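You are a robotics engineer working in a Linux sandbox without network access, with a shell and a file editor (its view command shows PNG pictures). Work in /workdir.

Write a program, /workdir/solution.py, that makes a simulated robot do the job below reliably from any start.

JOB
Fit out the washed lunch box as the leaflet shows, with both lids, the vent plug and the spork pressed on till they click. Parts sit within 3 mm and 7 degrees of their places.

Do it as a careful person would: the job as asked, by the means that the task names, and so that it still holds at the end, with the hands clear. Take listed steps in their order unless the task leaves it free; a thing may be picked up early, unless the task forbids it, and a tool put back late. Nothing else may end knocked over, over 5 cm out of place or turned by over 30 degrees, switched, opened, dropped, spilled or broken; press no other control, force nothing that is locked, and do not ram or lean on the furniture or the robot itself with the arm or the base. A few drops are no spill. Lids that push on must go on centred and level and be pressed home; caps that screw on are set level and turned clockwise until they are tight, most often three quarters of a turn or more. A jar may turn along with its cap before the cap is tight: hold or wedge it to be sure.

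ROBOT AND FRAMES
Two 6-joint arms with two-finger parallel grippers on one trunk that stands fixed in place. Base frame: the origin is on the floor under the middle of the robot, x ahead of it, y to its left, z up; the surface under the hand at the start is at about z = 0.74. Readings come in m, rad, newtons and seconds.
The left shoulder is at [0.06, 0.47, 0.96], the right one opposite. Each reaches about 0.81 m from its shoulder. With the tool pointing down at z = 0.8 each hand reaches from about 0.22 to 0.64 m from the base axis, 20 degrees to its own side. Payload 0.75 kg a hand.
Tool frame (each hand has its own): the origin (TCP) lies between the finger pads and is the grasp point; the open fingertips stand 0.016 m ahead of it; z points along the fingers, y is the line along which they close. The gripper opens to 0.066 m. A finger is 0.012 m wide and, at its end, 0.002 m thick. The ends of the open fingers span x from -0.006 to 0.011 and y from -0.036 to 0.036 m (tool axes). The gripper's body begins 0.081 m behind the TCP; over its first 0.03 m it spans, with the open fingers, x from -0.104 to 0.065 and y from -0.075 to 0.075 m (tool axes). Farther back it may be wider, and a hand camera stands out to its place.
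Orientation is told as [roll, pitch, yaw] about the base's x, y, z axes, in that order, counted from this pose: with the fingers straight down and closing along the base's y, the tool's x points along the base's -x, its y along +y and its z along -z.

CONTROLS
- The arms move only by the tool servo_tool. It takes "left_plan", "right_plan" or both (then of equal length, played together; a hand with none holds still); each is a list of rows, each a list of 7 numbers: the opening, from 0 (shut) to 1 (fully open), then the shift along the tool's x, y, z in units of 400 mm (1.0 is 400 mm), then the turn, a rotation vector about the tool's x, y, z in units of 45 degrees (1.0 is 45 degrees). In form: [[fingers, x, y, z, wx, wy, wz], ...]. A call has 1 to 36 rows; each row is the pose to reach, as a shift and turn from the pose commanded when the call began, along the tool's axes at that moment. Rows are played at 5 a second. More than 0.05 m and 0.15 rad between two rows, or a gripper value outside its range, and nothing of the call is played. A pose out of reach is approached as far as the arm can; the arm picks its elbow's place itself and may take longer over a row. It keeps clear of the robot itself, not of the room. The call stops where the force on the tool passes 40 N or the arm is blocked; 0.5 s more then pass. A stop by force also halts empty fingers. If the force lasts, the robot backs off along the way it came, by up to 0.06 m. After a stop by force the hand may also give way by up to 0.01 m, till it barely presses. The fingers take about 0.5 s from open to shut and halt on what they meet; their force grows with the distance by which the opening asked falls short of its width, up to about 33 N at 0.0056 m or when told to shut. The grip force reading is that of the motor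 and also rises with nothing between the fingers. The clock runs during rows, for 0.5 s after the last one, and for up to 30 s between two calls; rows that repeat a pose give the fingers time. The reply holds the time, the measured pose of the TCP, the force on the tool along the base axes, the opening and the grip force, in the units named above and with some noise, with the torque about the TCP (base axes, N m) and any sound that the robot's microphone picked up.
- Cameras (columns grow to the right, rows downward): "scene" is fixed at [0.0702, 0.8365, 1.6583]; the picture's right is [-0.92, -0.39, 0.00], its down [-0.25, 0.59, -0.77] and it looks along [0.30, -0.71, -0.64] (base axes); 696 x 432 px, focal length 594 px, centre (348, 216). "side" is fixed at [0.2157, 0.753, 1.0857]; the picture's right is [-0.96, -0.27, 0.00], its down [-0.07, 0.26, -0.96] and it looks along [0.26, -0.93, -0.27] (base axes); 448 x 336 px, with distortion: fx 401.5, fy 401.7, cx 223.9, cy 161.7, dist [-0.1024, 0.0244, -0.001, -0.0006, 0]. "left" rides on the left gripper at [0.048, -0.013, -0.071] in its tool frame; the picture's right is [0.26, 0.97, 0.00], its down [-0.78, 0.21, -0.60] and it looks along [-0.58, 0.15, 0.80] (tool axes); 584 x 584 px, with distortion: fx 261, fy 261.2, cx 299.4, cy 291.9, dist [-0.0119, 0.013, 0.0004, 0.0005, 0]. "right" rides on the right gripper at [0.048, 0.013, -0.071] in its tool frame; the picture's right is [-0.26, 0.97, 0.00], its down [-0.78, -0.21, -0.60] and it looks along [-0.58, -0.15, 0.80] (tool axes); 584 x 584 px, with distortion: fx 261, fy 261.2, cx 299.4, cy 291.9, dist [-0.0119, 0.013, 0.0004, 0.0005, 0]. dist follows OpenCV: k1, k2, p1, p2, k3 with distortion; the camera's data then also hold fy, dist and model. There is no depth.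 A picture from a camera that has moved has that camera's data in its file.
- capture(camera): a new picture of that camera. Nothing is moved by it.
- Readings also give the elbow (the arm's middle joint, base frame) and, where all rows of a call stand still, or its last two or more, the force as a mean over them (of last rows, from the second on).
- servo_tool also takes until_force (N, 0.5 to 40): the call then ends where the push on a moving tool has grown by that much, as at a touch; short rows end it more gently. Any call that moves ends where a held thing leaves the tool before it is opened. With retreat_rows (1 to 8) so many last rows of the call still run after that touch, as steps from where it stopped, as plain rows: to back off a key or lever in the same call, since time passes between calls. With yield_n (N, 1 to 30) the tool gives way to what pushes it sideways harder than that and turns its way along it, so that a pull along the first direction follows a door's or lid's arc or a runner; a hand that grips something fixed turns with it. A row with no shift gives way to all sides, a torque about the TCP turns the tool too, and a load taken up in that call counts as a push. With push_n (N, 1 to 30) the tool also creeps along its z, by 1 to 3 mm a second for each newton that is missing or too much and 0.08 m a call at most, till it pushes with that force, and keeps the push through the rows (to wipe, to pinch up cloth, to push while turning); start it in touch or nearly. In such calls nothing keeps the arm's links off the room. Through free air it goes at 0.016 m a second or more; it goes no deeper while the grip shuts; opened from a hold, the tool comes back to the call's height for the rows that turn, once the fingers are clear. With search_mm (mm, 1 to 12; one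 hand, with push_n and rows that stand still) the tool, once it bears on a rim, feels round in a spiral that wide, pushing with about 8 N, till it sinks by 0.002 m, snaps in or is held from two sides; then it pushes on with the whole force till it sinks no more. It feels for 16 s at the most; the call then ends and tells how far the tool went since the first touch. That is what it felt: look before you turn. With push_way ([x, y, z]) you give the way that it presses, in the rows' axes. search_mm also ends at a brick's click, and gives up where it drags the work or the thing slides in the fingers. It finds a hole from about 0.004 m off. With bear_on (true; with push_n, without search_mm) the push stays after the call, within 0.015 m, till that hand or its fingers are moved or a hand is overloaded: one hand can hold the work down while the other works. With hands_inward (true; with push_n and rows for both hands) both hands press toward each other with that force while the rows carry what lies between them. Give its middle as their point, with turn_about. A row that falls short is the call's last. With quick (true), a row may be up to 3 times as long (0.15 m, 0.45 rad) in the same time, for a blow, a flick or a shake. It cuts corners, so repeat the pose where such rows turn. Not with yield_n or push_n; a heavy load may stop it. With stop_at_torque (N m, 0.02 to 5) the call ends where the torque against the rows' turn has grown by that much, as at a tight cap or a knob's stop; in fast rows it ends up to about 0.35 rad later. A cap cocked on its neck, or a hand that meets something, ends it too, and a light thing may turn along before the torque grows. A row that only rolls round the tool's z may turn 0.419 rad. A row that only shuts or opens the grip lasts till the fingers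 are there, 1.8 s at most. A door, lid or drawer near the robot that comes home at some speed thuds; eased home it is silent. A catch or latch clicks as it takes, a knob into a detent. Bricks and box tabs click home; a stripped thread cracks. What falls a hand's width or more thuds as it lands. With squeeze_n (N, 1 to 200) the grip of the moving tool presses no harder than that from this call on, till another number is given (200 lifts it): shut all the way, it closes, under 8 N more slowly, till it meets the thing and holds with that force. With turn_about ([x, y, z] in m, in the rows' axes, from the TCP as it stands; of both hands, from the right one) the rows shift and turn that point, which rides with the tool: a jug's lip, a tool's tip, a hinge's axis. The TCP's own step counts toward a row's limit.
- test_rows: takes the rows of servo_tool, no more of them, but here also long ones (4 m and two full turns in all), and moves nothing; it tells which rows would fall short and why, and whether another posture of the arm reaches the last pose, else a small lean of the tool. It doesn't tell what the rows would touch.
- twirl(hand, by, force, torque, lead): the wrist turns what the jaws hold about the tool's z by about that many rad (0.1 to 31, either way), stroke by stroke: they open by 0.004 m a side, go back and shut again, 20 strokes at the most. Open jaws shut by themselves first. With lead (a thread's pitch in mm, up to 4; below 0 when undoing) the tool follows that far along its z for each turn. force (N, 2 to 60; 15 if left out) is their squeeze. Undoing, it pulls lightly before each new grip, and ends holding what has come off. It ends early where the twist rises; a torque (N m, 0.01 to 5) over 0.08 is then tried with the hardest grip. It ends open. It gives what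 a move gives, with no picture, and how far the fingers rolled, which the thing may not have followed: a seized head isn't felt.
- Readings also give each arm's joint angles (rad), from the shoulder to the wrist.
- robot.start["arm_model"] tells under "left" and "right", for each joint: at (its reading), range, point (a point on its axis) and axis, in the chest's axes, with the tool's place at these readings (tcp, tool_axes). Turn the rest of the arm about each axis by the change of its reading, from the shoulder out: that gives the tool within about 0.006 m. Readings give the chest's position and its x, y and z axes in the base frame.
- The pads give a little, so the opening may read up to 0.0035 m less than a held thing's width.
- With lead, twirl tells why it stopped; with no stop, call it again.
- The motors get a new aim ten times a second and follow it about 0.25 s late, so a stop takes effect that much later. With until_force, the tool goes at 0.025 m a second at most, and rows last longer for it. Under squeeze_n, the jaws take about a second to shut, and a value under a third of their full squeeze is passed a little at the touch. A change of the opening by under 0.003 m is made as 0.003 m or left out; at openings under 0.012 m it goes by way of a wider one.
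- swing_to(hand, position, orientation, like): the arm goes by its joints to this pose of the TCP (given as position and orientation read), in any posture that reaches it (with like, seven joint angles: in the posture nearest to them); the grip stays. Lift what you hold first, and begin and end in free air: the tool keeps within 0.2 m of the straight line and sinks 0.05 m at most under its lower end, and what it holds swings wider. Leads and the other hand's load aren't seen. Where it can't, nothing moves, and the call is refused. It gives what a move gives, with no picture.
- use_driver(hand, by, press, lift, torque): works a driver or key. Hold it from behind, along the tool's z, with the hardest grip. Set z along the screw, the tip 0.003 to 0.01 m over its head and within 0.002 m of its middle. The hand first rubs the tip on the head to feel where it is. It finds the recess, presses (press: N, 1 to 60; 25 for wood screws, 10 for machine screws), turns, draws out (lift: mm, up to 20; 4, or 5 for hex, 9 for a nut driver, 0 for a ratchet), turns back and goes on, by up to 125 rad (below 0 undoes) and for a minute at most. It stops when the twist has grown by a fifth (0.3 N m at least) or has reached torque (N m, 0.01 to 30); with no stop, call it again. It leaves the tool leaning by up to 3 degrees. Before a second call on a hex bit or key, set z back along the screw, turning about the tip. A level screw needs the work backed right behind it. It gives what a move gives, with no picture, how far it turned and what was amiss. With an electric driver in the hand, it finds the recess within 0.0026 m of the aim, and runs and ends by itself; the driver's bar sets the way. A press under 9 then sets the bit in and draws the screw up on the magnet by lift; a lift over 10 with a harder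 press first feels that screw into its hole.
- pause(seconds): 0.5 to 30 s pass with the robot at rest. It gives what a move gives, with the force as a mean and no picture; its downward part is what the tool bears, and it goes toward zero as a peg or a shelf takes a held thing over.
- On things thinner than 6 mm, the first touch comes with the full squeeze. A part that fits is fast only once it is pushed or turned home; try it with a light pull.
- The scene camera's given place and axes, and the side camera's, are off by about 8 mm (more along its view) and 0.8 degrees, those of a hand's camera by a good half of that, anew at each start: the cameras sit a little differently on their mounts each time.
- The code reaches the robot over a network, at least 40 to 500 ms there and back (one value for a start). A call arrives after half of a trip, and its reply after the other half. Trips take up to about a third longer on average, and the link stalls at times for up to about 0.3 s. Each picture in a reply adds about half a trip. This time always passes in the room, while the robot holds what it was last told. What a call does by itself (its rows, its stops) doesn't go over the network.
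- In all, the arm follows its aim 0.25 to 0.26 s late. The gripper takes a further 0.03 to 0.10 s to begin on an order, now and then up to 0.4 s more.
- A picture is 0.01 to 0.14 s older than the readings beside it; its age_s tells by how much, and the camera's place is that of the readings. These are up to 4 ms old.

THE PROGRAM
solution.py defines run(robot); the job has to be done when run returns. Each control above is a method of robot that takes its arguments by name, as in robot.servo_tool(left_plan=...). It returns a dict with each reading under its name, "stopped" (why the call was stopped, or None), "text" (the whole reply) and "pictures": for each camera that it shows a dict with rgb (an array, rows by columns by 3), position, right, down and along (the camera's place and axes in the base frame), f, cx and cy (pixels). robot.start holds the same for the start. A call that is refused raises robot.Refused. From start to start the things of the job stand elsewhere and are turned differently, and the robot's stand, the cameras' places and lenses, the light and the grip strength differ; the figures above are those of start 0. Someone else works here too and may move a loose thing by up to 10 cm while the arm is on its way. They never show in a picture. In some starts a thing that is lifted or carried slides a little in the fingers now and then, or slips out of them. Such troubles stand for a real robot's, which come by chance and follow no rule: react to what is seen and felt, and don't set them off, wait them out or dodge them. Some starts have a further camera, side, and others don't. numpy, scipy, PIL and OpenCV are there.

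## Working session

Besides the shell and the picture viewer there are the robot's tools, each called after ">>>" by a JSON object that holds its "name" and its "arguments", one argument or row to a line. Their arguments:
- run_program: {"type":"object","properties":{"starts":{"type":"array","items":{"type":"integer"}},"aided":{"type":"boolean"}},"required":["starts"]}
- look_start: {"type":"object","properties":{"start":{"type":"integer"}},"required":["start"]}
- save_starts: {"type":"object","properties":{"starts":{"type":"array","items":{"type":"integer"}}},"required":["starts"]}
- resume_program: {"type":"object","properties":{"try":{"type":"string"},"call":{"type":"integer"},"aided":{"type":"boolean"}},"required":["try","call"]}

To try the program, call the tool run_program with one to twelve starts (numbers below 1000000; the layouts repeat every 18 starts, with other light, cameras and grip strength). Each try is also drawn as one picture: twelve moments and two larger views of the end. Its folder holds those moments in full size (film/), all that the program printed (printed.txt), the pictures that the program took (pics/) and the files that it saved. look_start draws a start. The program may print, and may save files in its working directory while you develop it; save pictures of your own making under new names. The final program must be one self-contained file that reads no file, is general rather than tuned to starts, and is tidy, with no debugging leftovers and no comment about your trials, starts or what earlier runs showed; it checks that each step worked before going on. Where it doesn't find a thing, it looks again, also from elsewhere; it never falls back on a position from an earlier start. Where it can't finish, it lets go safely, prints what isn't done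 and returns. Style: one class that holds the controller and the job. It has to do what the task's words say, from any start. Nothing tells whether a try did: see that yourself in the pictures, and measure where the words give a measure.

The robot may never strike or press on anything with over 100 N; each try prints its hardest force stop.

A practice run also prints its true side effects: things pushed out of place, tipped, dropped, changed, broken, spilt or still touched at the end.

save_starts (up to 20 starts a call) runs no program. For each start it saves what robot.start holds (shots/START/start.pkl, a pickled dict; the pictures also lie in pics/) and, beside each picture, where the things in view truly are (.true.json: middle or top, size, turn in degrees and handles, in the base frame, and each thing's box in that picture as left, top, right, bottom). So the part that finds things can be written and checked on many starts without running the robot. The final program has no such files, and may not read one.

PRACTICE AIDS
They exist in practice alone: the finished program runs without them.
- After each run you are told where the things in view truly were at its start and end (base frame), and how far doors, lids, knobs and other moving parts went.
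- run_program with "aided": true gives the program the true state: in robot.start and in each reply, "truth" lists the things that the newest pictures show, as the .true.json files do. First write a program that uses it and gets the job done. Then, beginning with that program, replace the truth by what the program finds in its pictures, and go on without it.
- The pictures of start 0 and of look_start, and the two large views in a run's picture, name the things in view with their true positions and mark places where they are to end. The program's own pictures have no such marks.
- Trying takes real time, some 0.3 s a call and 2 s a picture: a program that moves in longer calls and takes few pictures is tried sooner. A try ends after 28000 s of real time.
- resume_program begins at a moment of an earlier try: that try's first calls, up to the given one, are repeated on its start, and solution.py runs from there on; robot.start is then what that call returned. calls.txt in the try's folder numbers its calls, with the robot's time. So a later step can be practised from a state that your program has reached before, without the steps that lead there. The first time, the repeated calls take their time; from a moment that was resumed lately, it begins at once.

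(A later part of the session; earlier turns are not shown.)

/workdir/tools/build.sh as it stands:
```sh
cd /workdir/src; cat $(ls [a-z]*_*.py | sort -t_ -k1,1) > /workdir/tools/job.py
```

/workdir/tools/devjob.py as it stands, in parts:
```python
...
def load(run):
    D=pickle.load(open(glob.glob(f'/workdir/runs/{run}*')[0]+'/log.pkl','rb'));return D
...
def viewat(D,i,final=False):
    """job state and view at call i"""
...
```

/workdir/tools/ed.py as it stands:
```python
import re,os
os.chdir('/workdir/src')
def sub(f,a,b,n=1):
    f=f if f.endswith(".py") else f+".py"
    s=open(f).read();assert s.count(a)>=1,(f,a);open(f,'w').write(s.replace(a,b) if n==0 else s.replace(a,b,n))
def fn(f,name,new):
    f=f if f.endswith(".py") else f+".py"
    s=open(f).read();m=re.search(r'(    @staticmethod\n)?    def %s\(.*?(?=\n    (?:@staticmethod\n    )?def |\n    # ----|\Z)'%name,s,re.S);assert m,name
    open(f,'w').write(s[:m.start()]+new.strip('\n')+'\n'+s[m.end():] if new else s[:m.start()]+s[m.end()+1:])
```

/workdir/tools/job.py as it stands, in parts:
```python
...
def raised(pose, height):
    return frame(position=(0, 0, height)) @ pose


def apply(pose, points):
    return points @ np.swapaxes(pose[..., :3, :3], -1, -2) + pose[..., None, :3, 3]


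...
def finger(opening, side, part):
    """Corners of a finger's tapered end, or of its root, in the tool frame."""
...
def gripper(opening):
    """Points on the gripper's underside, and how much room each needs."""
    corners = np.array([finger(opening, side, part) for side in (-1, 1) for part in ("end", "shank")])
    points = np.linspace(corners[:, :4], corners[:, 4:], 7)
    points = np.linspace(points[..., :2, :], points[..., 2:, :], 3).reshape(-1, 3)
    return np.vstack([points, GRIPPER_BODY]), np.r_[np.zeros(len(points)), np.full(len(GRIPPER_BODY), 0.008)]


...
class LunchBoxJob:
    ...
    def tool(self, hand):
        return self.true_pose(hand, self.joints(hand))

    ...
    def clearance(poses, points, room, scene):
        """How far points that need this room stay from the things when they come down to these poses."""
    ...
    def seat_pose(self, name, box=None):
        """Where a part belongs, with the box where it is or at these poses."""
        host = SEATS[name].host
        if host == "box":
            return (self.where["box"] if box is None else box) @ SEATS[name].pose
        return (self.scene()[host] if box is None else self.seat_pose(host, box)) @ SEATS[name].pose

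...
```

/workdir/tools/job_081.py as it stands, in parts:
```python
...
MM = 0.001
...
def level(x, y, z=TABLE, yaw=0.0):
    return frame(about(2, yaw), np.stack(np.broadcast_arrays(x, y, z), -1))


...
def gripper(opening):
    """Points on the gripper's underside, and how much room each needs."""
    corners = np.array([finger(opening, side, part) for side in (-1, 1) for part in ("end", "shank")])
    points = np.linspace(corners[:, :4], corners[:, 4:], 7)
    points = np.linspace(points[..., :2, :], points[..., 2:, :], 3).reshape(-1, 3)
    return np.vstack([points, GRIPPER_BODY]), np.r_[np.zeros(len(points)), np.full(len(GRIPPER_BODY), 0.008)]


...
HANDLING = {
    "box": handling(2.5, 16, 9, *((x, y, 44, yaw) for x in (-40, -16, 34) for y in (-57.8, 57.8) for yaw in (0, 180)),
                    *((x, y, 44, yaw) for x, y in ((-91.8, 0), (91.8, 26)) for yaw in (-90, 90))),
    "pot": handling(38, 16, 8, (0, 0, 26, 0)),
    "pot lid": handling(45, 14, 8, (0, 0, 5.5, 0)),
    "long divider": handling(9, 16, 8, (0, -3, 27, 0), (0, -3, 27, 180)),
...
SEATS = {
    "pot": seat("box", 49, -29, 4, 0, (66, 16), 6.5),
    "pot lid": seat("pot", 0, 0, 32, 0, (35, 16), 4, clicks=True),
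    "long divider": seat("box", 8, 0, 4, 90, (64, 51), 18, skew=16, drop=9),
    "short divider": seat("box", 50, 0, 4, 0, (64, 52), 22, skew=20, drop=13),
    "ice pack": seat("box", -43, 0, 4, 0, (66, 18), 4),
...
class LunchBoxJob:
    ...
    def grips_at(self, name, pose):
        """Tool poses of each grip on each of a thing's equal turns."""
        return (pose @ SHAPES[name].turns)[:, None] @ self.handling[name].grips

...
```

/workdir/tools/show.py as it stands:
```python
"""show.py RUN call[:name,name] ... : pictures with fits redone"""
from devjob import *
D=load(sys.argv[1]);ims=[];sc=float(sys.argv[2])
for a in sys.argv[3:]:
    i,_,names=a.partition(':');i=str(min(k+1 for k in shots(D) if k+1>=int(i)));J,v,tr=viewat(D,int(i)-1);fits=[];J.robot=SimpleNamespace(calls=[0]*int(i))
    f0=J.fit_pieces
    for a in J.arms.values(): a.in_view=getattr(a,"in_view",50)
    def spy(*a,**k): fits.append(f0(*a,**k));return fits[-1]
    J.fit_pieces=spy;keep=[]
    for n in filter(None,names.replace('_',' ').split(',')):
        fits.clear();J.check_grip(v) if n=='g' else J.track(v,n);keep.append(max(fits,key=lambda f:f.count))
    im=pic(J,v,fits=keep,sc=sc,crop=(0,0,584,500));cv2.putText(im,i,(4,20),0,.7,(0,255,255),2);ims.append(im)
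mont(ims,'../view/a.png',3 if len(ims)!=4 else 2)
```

```bash
cd /workdir; grep "===== pot " runs/081_start102/full.txt | cut -c1-60; sed -n '/^\[109\]/,/^\[132\]/p' runs/081_start102/full.txt | grep "down\|lowered" | cut -c1-100; cd tools; python show.py 081_start102 0.6 108 122 139 >/dev/null
```

```text
[88] ===== pot left 5.76 -30.0
[203] ===== pot left 1.64 -10.0
[245] ===== pot lid left 0.54 0.0
[109]     down [ -0.3   0.1 -35.7   0.4   0.9  -0.3] [1.2, -0.7, 1.3]
[110]     down [ -0.4   0.9 -20.1   0.4   0.8  -0.2] [0.6, -0.8, 1.8]
[111]     down [ 0.7 -0.1 -6.   0.5  0.7 -0.2] [1.4, -1.0, 1.0]
[112]     down [-0.3  1.3 -3.6  0.6  1.1 -0.2] [0.9, -0.8, 5.0]
[114]     down [-1.4  1.7 -3.8  0.9  1.5  0. ] [-0.1, -0.6, 0.8]
[116]     down [-1.   2.  -3.5  1.   1.3 -0. ] [1.3, -1.3, 1.0]
[118]     down [-1.1  1.3 -3.1  0.8  1.2 -0.3] [-1.1, -0.2, 3.5]
[120]     down [-0.1  0.9 -2.8  0.9  1.1  0.1] [-2.0, 2.6, 2.2]
[121]     down [ 0.1  1.8 -2.4  1.   1.   0.1] [0.3, -0.6, 3.3]
[129]     down [-1.7  1.4 -2.7  0.9  0.9 -0. ] [-0.1, -1.0, 0.5]
[131]     down [-1.4 -0.2 -0.9  0.7  1.  -0. ] [-1.9, 2.8, 1.0]
[132]   lowered 10 [-0.4 -0.4 -1.2  0.6  0.8  0.1]
```

View /workdir/view/a.png

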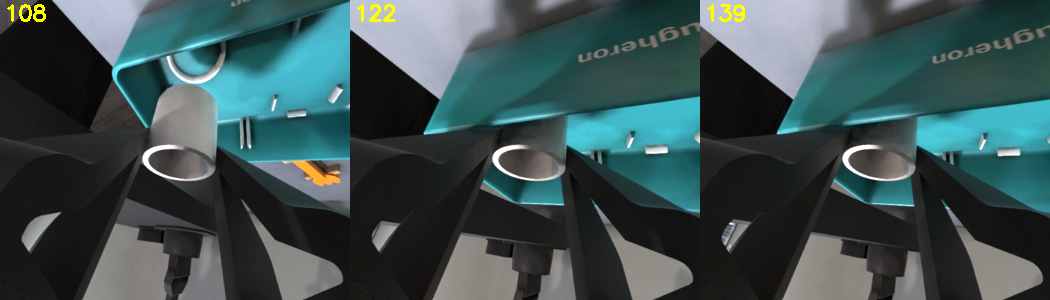

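```bash
cd /workdir/tools; python - <<'EOF'
from devjob import *
D=load('081_start102');J,v,tr=viewat(D,107);a=J.arms['left']
def dense(opening,parts,n=41,m=9):
    out=[]
    for side in (-1,1):
        for part in parts:
            c=finger(opening,side,part).reshape(-1,4,3)
            for p,q in zip(c[:-1],c[1:]):
                pts=np.linspace(p,q,n);out.append(np.linspace(pts[:,:2],pts[:,2:],m).reshape(-1,3))
    out=np.vstack(out);return out,np.zeros(len(out))
seat=J.seat_pose('pot');best=None
T=[seat@t@a.grip for t in SHAPES['pot'].turns];t=min(T,key=lambda t:norm(t[:3,:3]-J.tool('left')[:3,:3]))
sc={'box':J.where['box']}
for h in (0,.008,.016,.02):
    p=raised(t,h)[None]
    print(h,[np.round(J.clearance(p,*g,sc)/MM,1) for g in (gripper(.046),dense(.046,['end']),dense(.046,['shank']),dense(.046,['root']),dense(.037,['end','shank']),dense(.037,['root']))])
print(np.round(apply(inv(J.where['box'])@t,np.array([PAD,PAD-(0,0,.04),PAD-(0,0,.06)]))/MM),len(gripper(.04)[0]),len(GRIPPER_BODY))
EOF
```

```text
0 [array([0.6]), array([-1.2]), array([1.8]), array([4.9]), array([-1.2]), array([4.2])]
0.008 [array([0.7]), array([-1.2]), array([7.6]), array([11.7]), array([-1.2]), array([11.8])]
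0.016 [array([0.7]), array([-0.9]), array([13.5]), array([19.5]), array([-1.]), array([19.6])]
0.02 [array([2.1]), array([-0.]), array([17.1]), array([23.5]), array([0.8]), array([23.6])]
[[ 50. -28.  29.]
 [ 39. -45.  64.]
 [ 34. -53.  81.]] 278 110
```

```bash
cd /workdir/tools; cat > e139.py <<'EOF'
from ed import *
sub('a_head','''    """Points on the gripper's underside, and how much room each needs."""
    corners = np.array([finger(opening, side, part) for side in (-1, 1) for part in ("end", "shank")])
    points = np.linspace(corners[:, :4], corners[:, 4:], 7)
''','''    """Points on the gripper's underside, too close for a wall to pass between them, and how much room each needs."""
    points = np.concatenate([np.linspace(*finger(opening, side, part).reshape(2, 4, 3), count)
                             for side in (-1, 1) for part, count in (("end", 14), ("shank", 7))])
''')
EOF
python e139.py; sh build.sh; python - <<'EOF'
from devjob import *
import job_081,job
D=load('081_start102');J,v,tr=viewat(D,107);order=list(SEATS);home=level(0,0)
for name in order[:6]:
    scene={"box":home,**{p:J.seat_pose(p,home) for p in order[:order.index(name)]}}
    tools=J.grips_at(name,raised(J.seat_pose(name,home),SEATS[name].drop));o=HANDLING[name].width+HANDLING[name].release
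    g0,g1=(J.clearance(tools,*m.gripper(o),scene)/MM for m in (job_081,job))
    lean=np.round(np.degrees(np.arcsin(HANDLING[name].grips[:,2,0]))).astype(int)
    print(name,(g0>.5).sum(),(g1>.5).sum(),'lost',sorted({(int(lean[k]),round(float(g1[t,k]),1)) for t,k in zip(*np.nonzero((g0>.5)&(g1<=.5)))})[:12],'kept',lean[(g1>.5).any(0)].min(),lean[(g1>.5).any(0)].max())
EOF
```

```text
pot 44 40 lost [(-30, -0.8), (-25, -0.5), (-10, 0.1), (15, -0.3), (20, -0.3), (20, 0.2)] kept -25 30
pot lid 91 71 lost [(-30, -0.9), (-30, 0.4), (-25, 0.1), (-15, 0.3), (10, -0.5), (10, 0.4), (15, -1.1), (15, -0.5), (20, -0.6), (20, 0.0), (25, -0.3), (25, 0.4)] kept -30 40
long divider 36 33 lost [(-45, -0.1), (-40, 0.2), (35, 0.1)] kept -45 45
short divider 16 16 lost [] kept -30 30
ice pack 16 16 lost [] kept -20 15
lid 38 38 lost [] kept -45 45
```

```bash
cd /workdir; cat solution.py; ls tools | tail -40; ls runs | tail -5
```

```text
import sys; sys.path.insert(0,'/workdir/tools')
from devjob import *
def run(robot): full(robot)
t12.py
t13.py
t14.py
t15.py
t16.py
t17.py
t18.py
t19.py
t2.py
t20.py
t3.py
t30.py
t31.py
t32.py
t33.py
t34.py
t35.py
t36.py
t37.py
t38.py
t4.py
t5.py
t6.py
t7.py
t8.py
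t9.py
te1.py
te2.py
te3.py
te4.py
te5.py
te6.py
v1.py
v2.py
v3.py
v4.py
v5.py
v6.py
v7.py
vis.py
081_start107
081_start108
081_start97
081_start98
081_start99
```

```bash
cd /workdir/tools; sh build.sh; cat devjob.py | head -80; cat stub.py; wc -l job.py
```

```text
"""logging wrapper used while developing"""
import sys,pickle,traceback,time
sys.path.insert(0,'/workdir/tools')
from off import *
class Tap:
    def __init__(s,robot): s.r=robot;s.start=robot.start;s.Refused=robot.Refused;s.calls=[];s.truth={t['name']:t for t in robot.start.get('truth',[])};s.job=None;s.marks={}
    def __getattr__(s,n):
        def f(**kw):
            r=getattr(s.r,n)(**kw);rec=dict(r);J=s.job
            for t in r.get('truth') or []: s.truth[t['name']]=t
            if rec.get('pictures'):
                rec['pictures']={k:{**p,'rgb':cv2.imencode('.png',p['rgb'])[1]} for k,p in rec['pictures'].items()}
            st=state(J) if J is not None and n=='capture' else None
            s.calls.append((n,kw,rec,st));return r
        return f
    def true(s,name): return tpose(list(s.truth.values()),name)
def state(J): return pickle.dumps({k:v for k,v in vars(J).items() if k not in('robot','views','mapped','maps') and not callable(v) and not(k=='reading' and v is J.robot.start)})
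def upgrade(J,st):
    vars(J).update(st)
    if 'handled' in st and 'shaken' not in st: J.shaken=set(st['handled'])&set(TIPPY_PARTS)
    J.handling={n:(RIGHTING if len(h.grips)!=len(HANDLING[n].grips) else HANDLING)[n] for n,h in J.handling.items()}
    for n,z in st.get('feet',{}).items(): J.lying.setdefault(n,raised(np.eye(4),z))
def mark(J,T,label):
    J.reading=T.pause(seconds=.5);T.calls[-1]=T.calls[-1][:3]+(state(J),);print('MARK',label,len(T.calls))
    T.marks[len(T.calls)]=dict(state=T.calls[-1][3],truth=dict(T.truth),label=label);pickle.dump(dict(start=T.start,marks=T.marks),open('marks.pkl','wb'))
def devrun(robot,body,cls=None,resume=None):
    T=Tap(robot)
    if resume:
        D=pickle.load(open(glob.glob(f'/workdir/runs/{resume[0]}*')[0]+'/marks.pkl','rb'));M=D['marks'][resume[1]]
        J=(cls or LunchBoxJob)(SimpleNamespace(start=D['start']));J.robot=T;upgrade(J,pickle.loads(M['state']));T.start=D['start']
        T.calls=[('old',{},{},None)]*resume[1];T.truth={**M['truth'],**T.truth};T.marks={k:m for k,m in D['marks'].items() if k<=resume[1]}
    else: J=(cls or LunchBoxJob)(T)
    T.job=J
    try: body(J,T)
    except BaseException: traceback.print_exc(file=sys.stdout)
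    finally: pickle.dump(dict(start=T.start,calls=T.calls,arms=J.arms,where=J.where),open('log.pkl','wb'))
def compare(J,T):
    G=J.where['box']@inv(T.true('box'))
    for n in SHAPES:
        t=T.true(n)
        if t is None: continue
        if n not in J.where: print('  MISSING',n);continue
        d=inv(G@t)@J.where[n];s=SHAPES[n].symmetry
        print('  %s %s yaw %.1f'%(n,(d[:3,3]/MM).round(1),((yaw_of(d)/DEG+s/2)%s-s/2) if s else 0),end=';')
    print()
def load(run):
    D=pickle.load(open(glob.glob(f'/workdir/runs/{run}*')[0]+'/log.pkl','rb'));return D
def shots(D): return [i for i,c in enumerate(D['calls']) if c[0]=='capture']
def viewat(D,i,final=False):
    """job state and view at call i"""
    J=LunchBoxJob(SimpleNamespace(start=D['start']));n,kw,rec,st=D['calls'][i];st=pickle.loads(st)
    if isinstance(st,dict): upgrade(J,st)
    else: J.arms,J.where,rd=st;J.reading=rd or J.reading
    if final:
        for h in HANDS: J.arms[h].errors=D['arms'][h].errors
    h=kw['camera'];p=dict(rec['pictures'][h]);p['rgb']=cv2.imdecode(p['rgb'],1)
    return J,J.view_of(h,p,J.reading[h+'_width']),rec.get('truth')
def trace(D):
    """commanded and measured joints after every motion call"""
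    J=LunchBoxJob(SimpleNamespace(start=D['start']));aim={h:J.read_pose(h) for h in HANDS};out=[]
    for i,(n,kw,rec,st) in enumerate(D['calls']):
        if n=='capture':continue
        J.reading=rec
        if n=='servo_tool':
            h=[k for k in kw if k.endswith('_plan')][0][:-5];aim[h]=aim[h]@nudge(np.array(kw[h+'_plan'][-1][1:])*ROW_UNITS)
            if rec['stopped']:aim[h]=J.read_pose(h)
            out.append(SimpleNamespace(i=i,h=h,cmd=joints_of(h,aim[h]),q=J.joints(h),aim=aim[h],pose=J.read_pose(h),rec=rec,rows=len(kw[h+'_plan'])))
    return out
np.set_printoptions(precision=1,suppress=True,linewidth=200)
def rel(T,name,host='box'):
    t=next(t for t in T.truth.values() if t['name']==TN.get(name,name));d=inv(T.true(host))@T.true(name);print('TRUE',name,d[:3,3]/MM,round(yaw_of(d)/DEG),'tilt',t['tilt'],t['foot_top_z'])
class DevJob(LunchBoxJob):
    def stage(s,label):
        T=s.robot
        if T.truth:
            if label=='survey': compare(s,T)
            elif label in SEATS:
                try: rel(T,label,'lid' if SEATS[label].host=='lid' else 'box')
                except Exception as e: print('no truth',e)
        mark(s,T,label)
import sys; sys.path.insert(0,'/workdir/tools')
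from devjob import *
def run(robot): full(robot)
2086 job.py
```

>>> {"name": "run_program", "arguments": {
  "starts": [109,110,111,112,113,114,115,116,117,118,119,120]
}}

```text
start 109: the program ran to its end; ended at 792 s after 574 calls; force stops 0; side effects: none; picture: runs/082_start109/film.png
truly, at the start (base frame, m): lunch box middle [0.531, -0.097, 0.77], turned -76.0 degrees; dressing pot middle [0.363, -0.132, 0.76], turned -135.0 degrees; long divider middle [0.57, 0.095, 0.774], turned -105.0 degrees; short divider middle [0.53, 0.105, 0.774], turned -105.0 degrees; ice pack middle [0.355, -0.043, 0.751], turned 121.0 degrees; dressing pot lid middle [0.527, 0.257, 0.746], turned 102.0 degrees; lunch box lid middle [0.518, -0.295, 0.757], turned -6.0 degrees; vent plug middle [0.454, 0.041, 0.75], turned -40.0 degrees; spork middle [0.344, -0.299, 0.757], turned -59.0 degrees; peg rack middle [0.551, 0.1, 0.755], turned -105.0 degrees; spork rest middle [0.341, -0.295, 0.746], turned -59.0 degrees
truly, at the end (base frame, m): lunch box middle [0.324, 0.008, 0.77], turned -90.0 degrees; dressing pot middle [0.295, -0.041, 0.764], turned -177.0 degrees; long divider middle [0.324, -0.003, 0.768], turned 0.0 degrees; short divider middle [0.324, -0.041, 0.768], turned -90.0 degrees; ice pack middle [0.325, 0.05, 0.755], turned 90.0 degrees; dressing pot lid middle [0.295, -0.041, 0.782], turned 131.0 degrees; lunch box lid middle [0.324, 0.008, 0.811], turned -90.0 degrees; vent plug middle [0.36, 0.008, 0.814], turned -81.0 degrees; spork middle [0.288, 0.008, 0.81], turned -90.0 degrees; juice jug middle [0.37, 0.506, 0.774], turned -90.0 degrees; dust cover middle [0.545, 0.525, 0.778], turned -90.0 degrees; spork rest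 middle [0.341, -0.295, 0.746], turned -59.0 degrees; juicer motor base middle [0.48, 0.725, 0.779], turned -90.0 degrees
Setback: the box slipped out of the fingers
Setback: the box slipped out of the fingers
The lunch box is fitted out.

start 110: the program ran to its end; ended at 895 s after 569 calls; force stops 0; side effects: none; picture: runs/082_start110/film.png
truly, at the start (base frame, m): lunch box middle [0.607, -0.106, 0.77], turned -121.0 degrees; dressing pot middle [0.376, -0.021, 0.76], turned -137.0 degrees; long divider middle [0.631, 0.086, 0.774], turned -87.0 degrees; short divider middle [0.59, 0.084, 0.774], turned -87.0 degrees; ice pack middle [0.574, 0.25, 0.751], turned -72.0 degrees; dressing pot lid middle [0.398, -0.104, 0.746], turned -46.0 degrees; lunch box lid middle [0.582, -0.369, 0.757], turned -178.0 degrees; vent plug middle [0.406, 0.086, 0.75], turned 156.0 degrees; spork middle [0.427, -0.27, 0.757], turned -71.0 degrees; peg rack middle [0.612, 0.085, 0.755], turned -87.0 degrees; spork rest middle [0.425, -0.265, 0.746], turned -71.0 degrees
truly, at the end (base frame, m): lunch box middle [0.408, -0.022, 0.77], turned 179.0 degrees; dressing pot middle [0.36, 0.007, 0.764], turned -166.0 degrees; long divider middle [0.397, -0.022, 0.768], turned -91.0 degrees; short divider middle [0.359, -0.022, 0.768], turned -1.0 degrees; ice pack middle [0.451, -0.023, 0.755], turned 179.0 degrees; dressing pot lid middle [0.36, 0.007, 0.782], turned -15.0 degrees; lunch box lid middle [0.408, -0.022, 0.811], turned 179.0 degrees; vent plug middle [0.408, -0.058, 0.814], turned 150.0 degrees; spork middle [0.409, 0.014, 0.81], turned 180.0 degrees; juice jug middle [0.42, 0.557, 0.774], turned -90.0 degrees; dust cover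 middle [0.595, 0.575, 0.778], turned -90.0 degrees; spork rest middle [0.425, -0.265, 0.746], turned -71.0 degrees
The lunch box is fitted out.

start 111: the program ran to its end; ended at 835 s after 569 calls; force stops 0; side effects: none; picture: runs/082_start111/film.png
truly, at the start (base frame, m): lunch box middle [0.454, -0.036, 0.77], turned -108.0 degrees; dressing pot middle [0.373, 0.369, 0.76], turned -39.0 degrees; long divider middle [0.552, 0.197, 0.774], turned -103.0 degrees; short divider middle [0.512, 0.206, 0.774], turned -103.0 degrees; ice pack middle [0.33, 0.14, 0.751], turned 114.0 degrees; dressing pot lid middle [0.605, 0.077, 0.746], turned -67.0 degrees; lunch box lid middle [0.557, -0.306, 0.757], turned -60.0 degrees; vent plug middle [0.621, -0.026, 0.75], turned 4.0 degrees; spork middle [0.319, -0.212, 0.757], turned -106.0 degrees; spork rest middle [0.32, -0.207, 0.746], turned -106.0 degrees; peg rack middle [0.533, 0.201, 0.755], turned -103.0 degrees
truly, at the end (base frame, m): lunch box middle [0.372, 0.029, 0.77], turned 15.0 degrees; dressing pot middle [0.427, 0.013, 0.764], turned -80.0 degrees; long divider middle [0.382, 0.032, 0.768], turned 105.0 degrees; short divider middle [0.42, 0.041, 0.768], turned 15.0 degrees; ice pack middle [0.331, 0.018, 0.755], turned 14.0 degrees; dressing pot lid middle [0.427, 0.013, 0.782], turned -96.0 degrees; lunch box lid middle [0.372, 0.029, 0.811], turned 15.0 degrees; vent plug middle [0.363, 0.064, 0.814], turned 63.0 degrees; spork middle [0.381, -0.006, 0.81], turned 15.0 degrees; juice jug middle [0.37, 0.556, 0.774], turned -90.0 degrees; dust cover middle [0.545, 0.575, 0.778], turned -90.0 degrees; spork rest middle [0.321, -0.206, 0.746], turned -106.0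 degrees; peg rack middle [0.534, 0.201, 0.755], turned -103.0 degrees
The lunch box is fitted out.

start 112: the program ran to its end; ended at 662 s after 483 calls; force stops 0; side effects: none; picture: runs/082_start112/film.png
truly, at the start (base frame, m): lunch box middle [0.463, -0.058, 0.77], turned -36.0 degrees; dressing pot middle [0.452, 0.288, 0.76], turned -3.0 degrees; long divider middle [0.556, 0.185, 0.774], turned -83.0 degrees; short divider middle [0.516, 0.18, 0.774], turned -83.0 degrees; ice pack middle [0.316, 0.262, 0.751], turned 156.0 degrees; dressing pot lid middle [0.359, 0.153, 0.746], turned 75.0 degrees; lunch box lid middle [0.644, -0.345, 0.757], turned 79.0 degrees; vent plug middle [0.293, -0.068, 0.75], turned -57.0 degrees; spork middle [0.43, -0.305, 0.757], turned -65.0 degrees; peg rack middle [0.537, 0.183, 0.755], turned -83.0 degrees; spork rest middle [0.428, -0.3, 0.746], turned -65.0 degrees; leaflet middle [0.781, 0.025, 0.873], turned -97.0 degrees
truly, at the end (base frame, m): lunch box middle [0.354, 0.042, 0.77], turned 1.0 degrees; dressing pot middle [0.404, 0.014, 0.764], turned -58.0 degrees; long divider middle [0.365, 0.042, 0.768], turned 91.0 degrees; short divider middle [0.403, 0.043, 0.768], turned 2.0 degrees; ice pack middle [0.312, 0.041, 0.755], turned 1.0 degrees; dressing pot lid middle [0.404, 0.014, 0.782], turned 46.0 degrees; lunch box lid middle [0.354, 0.042, 0.811], turned 1.0 degrees; vent plug middle [0.353, 0.078, 0.814], turned -60.0 degrees; spork middle [0.355, 0.006, 0.81], turned 1.0 degrees; juice jug middle [0.37, 0.556, 0.774], turned -90.0 degrees; dust cover middle [0.545, 0.575, 0.778], turned -90.0 degrees; spork rest middle [0.428, -0.3, 0.746], turned -65.0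 degrees; peg rack middle [0.536, 0.183, 0.755], turned -83.0 degrees
The lunch box is fitted out.

start 113: the program ran to its end; ended at 752 s after 520 calls; force stops 0; side effects: none; picture: runs/082_start113/film.png
truly, at the start (base frame, m): lunch box middle [0.506, -0.042, 0.77], turned -94.0 degrees; dressing pot middle [0.424, 0.132, 0.76], turned 146.0 degrees; long divider middle [0.531, 0.154, 0.774], turned -89.0 degrees; short divider middle [0.49, 0.154, 0.774], turned -89.0 degrees; ice pack middle [0.521, 0.329, 0.751], turned -55.0 degrees; dressing pot lid middle [0.355, -0.102, 0.746], turned 53.0 degrees; lunch box lid middle [0.503, -0.267, 0.757], turned -102.0 degrees; vent plug middle [0.406, 0.023, 0.75], turned -69.0 degrees; spork middle [0.363, -0.227, 0.757], turned -72.0 degrees; spork rest middle [0.361, -0.222, 0.746], turned -72.0 degrees; peg rack middle [0.512, 0.154, 0.755], turned -89.0 degrees
truly, at the end (base frame, m): lunch box middle [0.359, 0.014, 0.77], turned 0.0 degrees; dressing pot middle [0.408, -0.015, 0.764], turned 121.0 degrees; long divider middle [0.37, 0.014, 0.768], turned 90.0 degrees; short divider middle [0.409, 0.014, 0.768], turned 180.0 degrees; ice pack middle [0.317, 0.014, 0.755], turned 180.0 degrees; dressing pot lid middle [0.408, -0.015, 0.782], turned 79.0 degrees; lunch box lid middle [0.359, 0.014, 0.811], turned 0.0 degrees; vent plug middle [0.359, 0.051, 0.814], turned -131.0 degrees; spork middle [0.359, -0.022, 0.81], turned 0.0 degrees; juice jug middle [0.37, 0.557, 0.774], turned -90.0 degrees; dust cover middle [0.545, 0.575, 0.778], turned -90.0 degrees; spork rest middle [0.361, -0.222, 0.746], turned -72.0 degrees; juicer motor base middle [0.48, 0.775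, 0.779], turned -90.0 degrees; peg rack middle [0.512, 0.154, 0.755], turned -89.0 degrees
The lunch box is fitted out.

start 114: the program ran to its end; ended at 642 s after 509 calls; force stops 0; side effects: none; picture: runs/082_start114/film.png
truly, at the start (base frame, m): lunch box middle [0.543, -0.138, 0.77], turned -93.0 degrees; dressing pot middle [0.378, -0.136, 0.76], turned -16.0 degrees; long divider middle [0.471, 0.063, 0.774], turned -77.0 degrees; short divider middle [0.431, 0.054, 0.774], turned -77.0 degrees; ice pack middle [0.499, 0.191, 0.751], turned -76.0 degrees; dressing pot lid middle [0.34, 0.125, 0.746], turned 79.0 degrees; lunch box lid middle [0.503, -0.37, 0.757], turned -64.0 degrees; vent plug middle [0.278, -0.292, 0.75], turned -103.0 degrees; spork middle [0.364, -0.382, 0.757], turned -94.0 degrees; peg rack middle [0.452, 0.058, 0.755], turned -77.0 degrees; spork rest middle [0.364, -0.377, 0.746], turned -94.0 degrees
truly, at the end (base frame, m): lunch box middle [0.341, 0.022, 0.77], turned -74.0 degrees; dressing pot middle [0.327, -0.033, 0.764], turned -45.0 degrees; long divider middle [0.344, 0.012, 0.768], turned 16.0 degrees; short divider middle [0.355, -0.025, 0.768], turned -74.0 degrees; ice pack middle [0.329, 0.063, 0.755], turned -74.0 degrees; dressing pot lid middle [0.327, -0.033, 0.782], turned 123.0 degrees; lunch box lid middle [0.341, 0.022, 0.811], turned -74.0 degrees; vent plug middle [0.376, 0.031, 0.814], turned -57.0 degrees; spork middle [0.307, 0.012, 0.81], turned -74.0 degrees; juice jug middle [0.37, 0.456, 0.774], turned -90.0 degrees; spork rest middle [0.364, -0.377, 0.746], turned -94.0 degrees; dust cover middle [0.545, 0.475, 0.778], turned -90.0 degrees; juicer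 motor base middle [0.48, 0.675, 0.779], turned -90.0 degrees; drive spindle middle [0.365, 0.83, 0.788], turned -90.0 degrees; spindle holder middle [0.365, 0.83, 0.75], turned -90.0 degrees
The lunch box is fitted out.

start 115: the program ran to its end; ended at 902 s after 571 calls; force stops 0; side effects: none; picture: runs/082_start115/film.png
truly, at the start (base frame, m): lunch box middle [0.449, -0.064, 0.77], turned -154.0 degrees; dressing pot middle [0.414, 0.33, 0.76], turned -147.0 degrees; long divider middle [0.622, 0.126, 0.774], turned -82.0 degrees; short divider middle [0.582, 0.12, 0.774], turned -82.0 degrees; ice pack middle [0.383, 0.158, 0.751], turned -148.0 degrees; dressing pot lid middle [0.605, 0.001, 0.746], turned -23.0 degrees; lunch box lid middle [0.537, -0.305, 0.757], turned -38.0 degrees; vent plug middle [0.401, 0.073, 0.75], turned -95.0 degrees; spork middle [0.342, -0.31, 0.757], turned -95.0 degrees; spork rest middle [0.343, -0.306, 0.746], turned -95.0 degrees; peg rack middle [0.604, 0.124, 0.755], turned -82.0 degrees
truly, at the end (base frame, m): lunch box middle [0.355, -0.022, 0.77], turned -179.0 degrees; dressing pot middle [0.305, 0.006, 0.764], turned 149.0 degrees; long divider middle [0.344, -0.022, 0.768], turned -89.0 degrees; short divider middle [0.305, -0.023, 0.768], turned 1.0 degrees; ice pack middle [0.397, -0.023, 0.755], turned 180.0 degrees; dressing pot lid middle [0.305, 0.006, 0.782], turned 72.0 degrees; lunch box lid middle [0.355, -0.022, 0.811], turned -180.0 degrees; vent plug middle [0.355, -0.058, 0.814], turned -102.0 degrees; spork middle [0.355, 0.014, 0.81], turned -179.0 degrees; juice jug middle [0.37, 0.556, 0.774], turned -90.0 degrees; dust cover middle [0.545, 0.575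, 0.778], turned -90.0 degrees; spork rest middle [0.343, -0.305, 0.746], turned -95.0 degrees
The lunch box is fitted out.

start 116: the program ran to its end; ended at 794 s after 590 calls; force stops 0; side effects: none; picture: runs/082_start116/film.png
truly, at the start (base frame, m): lunch box middle [0.496, -0.088, 0.77], turned -91.0 degrees; dressing pot middle [0.547, 0.23, 0.76], turned -55.0 degrees; long divider middle [0.627, 0.089, 0.774], turned -101.0 degrees; short divider middle [0.586, 0.097, 0.774], turned -101.0 degrees; ice pack middle [0.36, 0.187, 0.751], turned 155.0 degrees; dressing pot lid middle [0.356, -0.1, 0.746], turned -95.0 degrees; lunch box lid middle [0.568, -0.355, 0.757], turned 84.0 degrees; vent plug middle [0.386, 0.026, 0.75], turned -163.0 degrees; spork middle [0.333, -0.221, 0.757], turned -104.0 degrees; spork rest middle [0.334, -0.216, 0.746], turned -104.0 degrees; juicer motor base middle [0.48, 0.725, 0.779], turned -90.0 degrees; juice jug middle [0.37, 0.506, 0.774], turned -90.0 degrees; drive spindle middle [0.365, 0.88, 0.788], turned -90.0 degrees; dust cover middle [0.545, 0.525, 0.778], turned -90.0 degrees; spindle holder middle [0.365, 0.88, 0.75], turned -90.0 degrees; pulp strainer middle [0.51, 0.95, 0.755], turned -90.0 degrees
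truly, at the end (base frame, m): lunch box middle [0.371, 0.015, 0.77], turned -164.0 degrees; dressing pot middle [0.316, 0.029, 0.764], turned -107.0 degrees; long divider middle [0.36, 0.012, 0.768], turned -74.0 degrees; short divider middle [0.322, 0.002, 0.768], turned 16.0 degrees; ice pack middle [0.412, 0.026, 0.755], turned -164.0 degrees; dressing pot lid middle [0.316, 0.029, 0.782], turned -81.0 degrees; lunch box lid middle [0.371, 0.015, 0.811], turned -165.0 degrees; vent plug middle [0.38, -0.02, 0.814], turned -89.0 degrees; spork middle [0.361, 0.05, 0.81], turned -165.0 degrees; juice jug middle [0.37, 0.506, 0.774], turned -90.0 degrees; dust cover middle [0.545, 0.525, 0.778], turned -90.0 degrees; spork rest middle [0.334, -0.216, 0.746], turned -104.0 degrees; juicer motor base middle [0.48, 0.725, 0.779], turned -90.0 degrees
The lunch box is fitted out.

start 117: the program ran to its end; ended at 905 s after 621 calls; force stops 0; side effects: none; picture: runs/082_start117/film.png
truly, at the start (base frame, m): lunch box middle [0.534, -0.117, 0.77], turned 108.0 degrees; dressing pot middle [0.287, 0.053, 0.76], turned -167.0 degrees; long divider middle [0.561, 0.163, 0.774], turned -100.0 degrees; short divider middle [0.521, 0.17, 0.774], turned -100.0 degrees; ice pack middle [0.437, 0.318, 0.751], turned 79.0 degrees; dressing pot lid middle [0.438, 0.069, 0.746], turned 35.0 degrees; lunch box lid middle [0.505, -0.392, 0.757], turned -172.0 degrees; vent plug middle [0.348, 0.009, 0.75], turned -65.0 degrees; spork middle [0.342, -0.241, 0.757], turned -93.0 degrees; spork rest middle [0.342, -0.236, 0.746], turned -93.0 degrees; peg rack middle [0.543, 0.166, 0.755], turned -100.0 degrees
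truly, at the end (base frame, m): lunch box middle [0.326, 0.026, 0.77], turned 90.0 degrees; dressing pot middle [0.356, 0.075, 0.764], turned -84.0 degrees; long divider middle [0.327, 0.038, 0.768], turned 180.0 degrees; short divider middle [0.327, 0.077, 0.768], turned -90.0 degrees; ice pack middle [0.326, -0.016, 0.755], turned 89.0 degrees; dressing pot lid middle [0.356, 0.075, 0.782], turned 50.0 degrees; lunch box lid middle [0.326, 0.026, 0.811], turned 90.0 degrees; vent plug middle [0.29, 0.027, 0.814], turned -92.0 degrees; spork middle [0.362, 0.026, 0.81], turned 90.0 degrees; juice jug middle [0.37, 0.557, 0.774], turned -90.0 degrees; dust cover middle [0.545, 0.575, 0.778], turned -90.0 degrees; spork rest middle [0.342, -0.236, 0.746], turned -93.0 degrees; juicer motor base middle [0.48, 0.775, 0.779], turned -90.0 degrees; peg rack middle [0.541, 0.167, 0.755], turned -100.0 degrees
Setback: the box does not lie as expected
The lunch box is fitted out.

start 118: the program ran to its end; ended at 814 s after 619 calls; force stops 0; side effects: none; picture: runs/082_start118/film.png
truly, at the start (base frame, m): lunch box middle [0.509, -0.091, 0.77], turned -179.0 degrees; dressing pot middle [0.318, 0.125, 0.76], turned 62.0 degrees; long divider middle [0.577, 0.12, 0.774], turned -104.0 degrees; short divider middle [0.537, 0.129, 0.774], turned -104.0 degrees; ice pack middle [0.428, 0.322, 0.751], turned 163.0 degrees; dressing pot lid middle [0.329, 0.021, 0.746], turned -21.0 degrees; lunch box lid middle [0.481, -0.3, 0.757], turned -88.0 degrees; vent plug middle [0.36, -0.051, 0.75], turned -153.0 degrees; spork middle [0.326, -0.249, 0.757], turned -78.0 degrees; spork rest middle [0.325, -0.244, 0.746], turned -78.0 degrees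; peg rack middle [0.559, 0.124, 0.755], turned -104.0 degrees
truly, at the end (base frame, m): lunch box middle [0.374, 0.015, 0.77], turned -150.0 degrees; dressing pot middle [0.317, 0.016, 0.764], turned 56.0 degrees; long divider middle [0.365, 0.009, 0.768], turned -60.0 degrees; short divider middle [0.331, -0.009, 0.768], turned -150.0 degrees; ice pack middle [0.411, 0.036, 0.755], turned -149.0 degrees; dressing pot lid middle [0.317, 0.016, 0.782], turned -19.0 degrees; lunch box lid middle [0.374, 0.015, 0.811], turned -150.0 degrees; vent plug middle [0.392, -0.016, 0.814], turned -88.0 degrees; spork middle [0.356, 0.046, 0.81], turned -150.0 degrees; juice jug middle [0.37, 0.556, 0.774], turned -90.0 degrees; dust cover middle [0.545, 0.575, 0.778], turned -90.0 degrees; spork rest middle [0.325, -0.244, 0.746], turned -78.0 degrees
Setback: the box slipped out of the fingers
The lunch box is fitted out.

start 119: the program ran to its end; ended at 809 s after 553 calls; force stops 0; side effects: none; picture: runs/082_start119/film.png
truly, at the start (base frame, m): lunch box middle [0.454, -0.072, 0.77], turned -86.0 degrees; dressing pot middle [0.332, -0.114, 0.76], turned 94.0 degrees; long divider middle [0.587, 0.124, 0.774], turned -93.0 degrees; short divider middle [0.546, 0.127, 0.774], turned -93.0 degrees; ice pack middle [0.469, 0.274, 0.751], turned 145.0 degrees; dressing pot lid middle [0.303, -0.017, 0.746], turned 175.0 degrees; lunch box lid middle [0.519, -0.356, 0.757], turned 103.0 degrees; vent plug middle [0.484, -0.201, 0.75], turned -23.0 degrees; spork middle [0.351, -0.24, 0.757], turned -94.0 degrees; spork rest middle [0.352, -0.235, 0.746], turned -94.0 degrees; peg rack middle [0.568, 0.125, 0.755], turned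 -93.0 degrees
truly, at the end (base frame, m): lunch box middle [0.282, 0.024, 0.77], turned -89.0 degrees; dressing pot middle [0.254, -0.025, 0.764], turned 43.0 degrees; long divider middle [0.282, 0.013, 0.768], turned 1.0 degrees; short divider middle [0.282, -0.025, 0.768], turned -89.0 degrees; ice pack middle [0.282, 0.066, 0.755], turned 91.0 degrees; dressing pot lid middle [0.254, -0.025, 0.782], turned -78.0 degrees; lunch box lid middle [0.282, 0.024, 0.811], turned -89.0 degrees; vent plug middle [0.318, 0.025, 0.815], turned 34.0 degrees; spork middle [0.246, 0.024, 0.81], turned -89.0 degrees; juice jug middle [0.37, 0.556, 0.774], turned -90.0 degrees; spork rest middle [0.351, -0.235, 0.746], turned -94.0 degrees
Setback: the box slipped out of the fingers
Setback: the pot lid does not lie as expected
The lunch box is fitted out.

start 120: the program ran to its end; ended at 841 s after 549 calls; force stops 0; side effects: none; picture: runs/082_start120/film.png
truly, at the start (base frame, m): lunch box middle [0.422, -0.107, 0.77], turned 175.0 degrees; dressing pot middle [0.558, 0.024, 0.76], turned 113.0 degrees; long divider middle [0.456, 0.06, 0.774], turned -90.0 degrees; short divider middle [0.415, 0.059, 0.774], turned -90.0 degrees; ice pack middle [0.475, 0.194, 0.751], turned -23.0 degrees; dressing pot lid middle [0.336, 0.211, 0.746], turned -113.0 degrees; lunch box lid middle [0.627, -0.385, 0.757], turned 146.0 degrees; vent plug middle [0.308, -0.269, 0.75], turned -108.0 degrees; spork middle [0.414, -0.262, 0.757], turned -67.0 degrees; peg rack middle [0.437, 0.06, 0.755], turned -90.0 degrees; spork rest middle [0.412, -0.257, 0.746], turned -67.0 degrees
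truly, at the end (base frame, m): lunch box middle [0.368, -0.074, 0.77], turned 164.0 degrees; dressing pot middle [0.329, -0.032, 0.764], turned 56.0 degrees; long divider middle [0.357, -0.071, 0.768], turned -106.0 degrees; short divider middle [0.321, -0.06, 0.768], turned -16.0 degrees; ice pack middle [0.409, -0.085, 0.755], turned -16.0 degrees; dressing pot lid middle [0.329, -0.032, 0.782], turned -170.0 degrees; lunch box lid middle [0.368, -0.074, 0.811], turned 164.0 degrees; vent plug middle [0.358, -0.109, 0.814], turned -71.0 degrees; spork middle [0.378, -0.039, 0.81], turned 164.0 degrees; juice jug middle [0.37, 0.556, 0.774], turned -90.0 degrees; dust cover middle [0.545, 0.575, 0.778], turned -90.0 degrees; spork rest middle [0.412, -0.257, 0.746], turned -67.0 degrees; juicer motor base middle [0.48, 0.775, 0.779], turned -90.0 degrees
The lunch box is fitted out.
```

```bash
cd /workdir; for r in 082_start109 082_start119 082_start117; do echo == $r; grep -n -B8 -A4 "Setback" runs/$r/full.txt | cut -c1-200 | head -70; done
```

```text
== 082_start109
53-[122]   lowered 2 [ 0.6  0.6  1.   0.4 -0.3 -0. ]
54-[123]     down [-0.1 -0.3 -6.4  0.4 -0.2 -0.1] [1.0, 0.9, 1.0]
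55-[124]     down [-0.1 -0.1 -2.2  0.5 -0.3 -0.2] [0.7, -0.3, 1.8]
56-[125]     down [ 0.3  0.4  1.7  0.5 -0.3 -0.2] [1.5, 1.7, 1.0]
57-[125]   lowered 3 [ 0.3  0.4  1.7  0.5 -0.3 -0.2]
58-[127] closed 2.5 [-0.8 -0.   2.1] -0.59 33.5
59-[129] grip box 101 0.98 [ 0.1 -0.3  0.2  0.1 -0.   0.2] -0.05 
60-[130] STOPPED stopped in row 4 (right hand): the held thing left the tool; the commanded pose is now the measured one
61:Setback: the box slipped out of the fingers
62-[135] track box 293 0.99 [ -5.7 -32.2   0.5  -0.2   0.3  -7.6] [0.1 0.1 0.1 0.2 0.2 0.1] -0.17 wide
63-[137] track box 296 0.92 [-0.   0.  -0.2  0.2 -0.3 -0.2] [0.  0.1 0.1 0.1 0.2 0.1] -0.32 
64-[139] track box 295 0.92 [-0.1 -0.2 -0.1 -0.1  0.   0.1] [0.1 0.1 0.1 0.1 0.2 0.1] -0.26 
65-[143] track box 184 0.96 [ 0.3 -0.2  0.4  0.3 -0.3  0. ] [0.1 0.1 0.1 0.2 0.2 0.1] 0.05 
--
69-[146]     down [-0.8 -0.5 -8.3 -0.3 -0.2  0.1] [1.2, 1.2, 1.9]
70-[147]     down [-0.3 -0.3 -4.6 -0.3 -0.2  0.1] [1.3, 0.0, 2.1]
71-[148]     down [ 0.  -0.1 -2.5 -0.3 -0.3  0.1] [-0.4, 0.2, 1.0]
72-[149]     down [ 0.2 -0.1  0.8 -0.1 -0.4  0.2] [0.4, -0.7, 0.8]
73-[149]   lowered 4 [ 0.2 -0.1  0.8 -0.1 -0.4  0.2]
74-[151] closed 2.5 [-0.3  0.   1.1] -0.19 32.8
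75-[153] grip box 173 0.95 [-1.2  0.3 -0.  -0.2 -0.2  0.2] 0.04 
76-[154] STOPPED stopped in row 10 (right hand): the held thing left the tool; the commanded pose is now the measured one
77:Setback: the box slipped out of the fingers
78-[161] track box 208 0.94 [ 28.3 -21.4   1.   -0.2   0.1  10.1] [0.1 0.2 0.3 0.2 0.3 0.1] -0.04 wide
79-[164] track box 238 0.95 [-0.3  1.   0.1 -0.1 -0.   0.3] [0.1 0.1 0.1 0.2 0.2 0.1] -0.1 
80-[166] track box 238 0.95 [ 0.2 -0.2  0.1 -0.  -0.  -0. ] [0.1 0.1 0.1 0.2 0.2 0.1] -0.11 
81-[171] track box 108 0.96 [ 0.8 -0.6 -0.2  0.2 -0.1 -0.4] [0.2 0.1 0.3 0.3 0.3 0.1] 0.07 
== 082_start119
55-[137]   lowered 2 [-0.2 -0.5  0.  -0.4  0.5 -0.2]
56-[138]     down [-0.2 -0.5 -5.4 -0.3  0.3  0.1] [0.8, 0.0, 1.4]
57-[139]     down [-0.  -0.5 -2.7 -0.4  0.5  0.1] [0.7, 0.4, 0.6]
58-[140]     down [ 0.4  0.5  1.1 -0.1  0.2  0.2] [-0.8, -1.8, 1.1]
59-[140]   lowered 3 [ 0.4  0.5  1.1 -0.1  0.2  0.2]
60-[142] closed 2.4 [-0.2 -0.   1.3] -0.23 32.9
61-[144] grip box 147 0.9 [-0.1  0.1  0.1 -0.2 -0.2  0.2] 0.07 
62-[145] STOPPED stopped in row 9 (right hand): the held thing left the tool; the commanded pose is now the measured one
63:Setback: the box slipped out of the fingers
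64-[152] track box 245 0.81 [  8.3 -38.    1.1  -0.2   0.1  -0.2] [0.1 0.1 0.2 0.2 0.2 0. ] -0.01 wide
65-[154] track box 256 0.92 [ 0.4  0.4 -0.3  0.2 -0.1 -0. ] [0.1 0.2 0.2 0.2 0.2 0.1] -0.01 
66-MARK arrange 155
67-[158] track pot 159 0.84 [-0.4  0.1  2.1 -0.  -0.   0. ] [0.2 0.2 0.2 0.3 0.3 0.9] 0.51 
--
106-[192] sunk 1.39 [ 0.5  0.6  1.1  0.3 -0.6  0.4]
107-[195] snaps 0
108-[197] track box 244 0.99 [ 0.  -0.1  0.1 -0.2 -0.4  0. ] [0.1 0.2 0.3 0.2 0.1 0.1] -0.22 
109-[197] measure pot 128 0.84 128 0.84 [-0.3  0.3  1.1  0.   0.  -0.6] [0.1 0.1 0.3 0.2 0.2 1.5]
110-MARK pot 198
111-[201] track pot lid 94 0.98 [-0.2  0.4  0.1  0.1  0.   0. ] [0.1 0.1 0.6 0.3 0.3 0.9] 0.05 
112-[201] ===== pot lid left 1.25 5.0
113-[205] track pot lid 0 0.0 [-0.  -0.  -0.1 -0.1  0.1 -0. ] [1.5 1.5 0.7 0.3 0.3 1. ] 0.0 
114:Setback: the pot lid does not lie as expected
115-[210] track box 199 0.99 [ 1.7 -1.6  0.7  0.1  0.1  0.3] [0.1 0.2 0.3 0.3 0.2 0.1] 0.16 
116-[212] track pot lid 0 0.0 [-0.  -0.  -0.1 -0.1  0.1 -0. ] [1.5 1.5 0.7 0.3 0.3 1. ] 0.0 
117-[216] track pot lid 96 0.98 [-0.6  0.9 -0.  -0.  -0.1 -0.2] [0.1 0.1 0.6 0.3 0.3 0.9] -0.03 
118-[216] ===== pot lid left 1.29 5.0
== 082_start117
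56-[144]     down [ -0.3  -0.1 -11.5  -0.1   0.   -0.5] [0.1, -1.0, 1.9]
57-[145]     down [ 0.5 -0.2 -8.7 -0.1 -0.2  0.2] [0.9, 0.3, 1.5]
58-[146]     down [ 0.8 -0.4 -6.2 -0.2 -0.3  0.2] [-1.6, 1.3, 6.3]
59-[147]     down [ 0.5 -0.2 -6.2 -0.1 -0.2  0.2] [-2.4, 2.8, 10.6]
60-[158] study plug [379.8 200.1 753.5] [(127, 2, 0, 0, [0.96, 0.95, 0.93]), (127, 2, 0, 0, [0.96, 0.95, 0.93]), (124, 2, 0, 0, [0.96, 0.95, 0.91]), (89, 179, 180, 8, [0.96, 0.95, 0.64])]
61-[160] track plug 48 0.96 [-1.6 -1.2 -0.3  0.  -0.1 -0. ] [0.1 0.1 0.7 0.3 0.3 1. ] -0.28 
62-[163] track box 322 0.94 [-0.3 -0.   0.4  0.2 -0.1 -0.1] [0.1 0.1 0.1 0.1 0.1 0. ] -0.09 
63-[167] track box 19 0.11 [-0.1 -1.  -0.4 -0.2  0.1 -3.5] [0.6 0.7 0.7 0.3 0.3 0.6] -0.06 
64:Setback: the box does not lie as expected
65-[172] track box 113 0.34 [-31.8  35.6   0.3   0.1   0.2  -1.9] [0.1 0.4 0.3 0.2 0.3 0.1] 0.06 wide
66-[176] track box 296 0.94 [ 0.5  0.5  0.7  0.2 -0.1  0.1] [0.  0.1 0.1 0.1 0.2 0. ] -0.07 
67-[178] track box 296 0.96 [-0.2 -0.1 -0.1  0.1 -0.  -0. ] [0.1 0.1 0.1 0.1 0.2 0.1] -0.07 
68-[182] track box 210 0.9 [ 0.7  0.1 -0.2 -0.4 -0.2  0.1] [0.1 0.2 0.3 0.2 0.1 0.1] 0.22 
```

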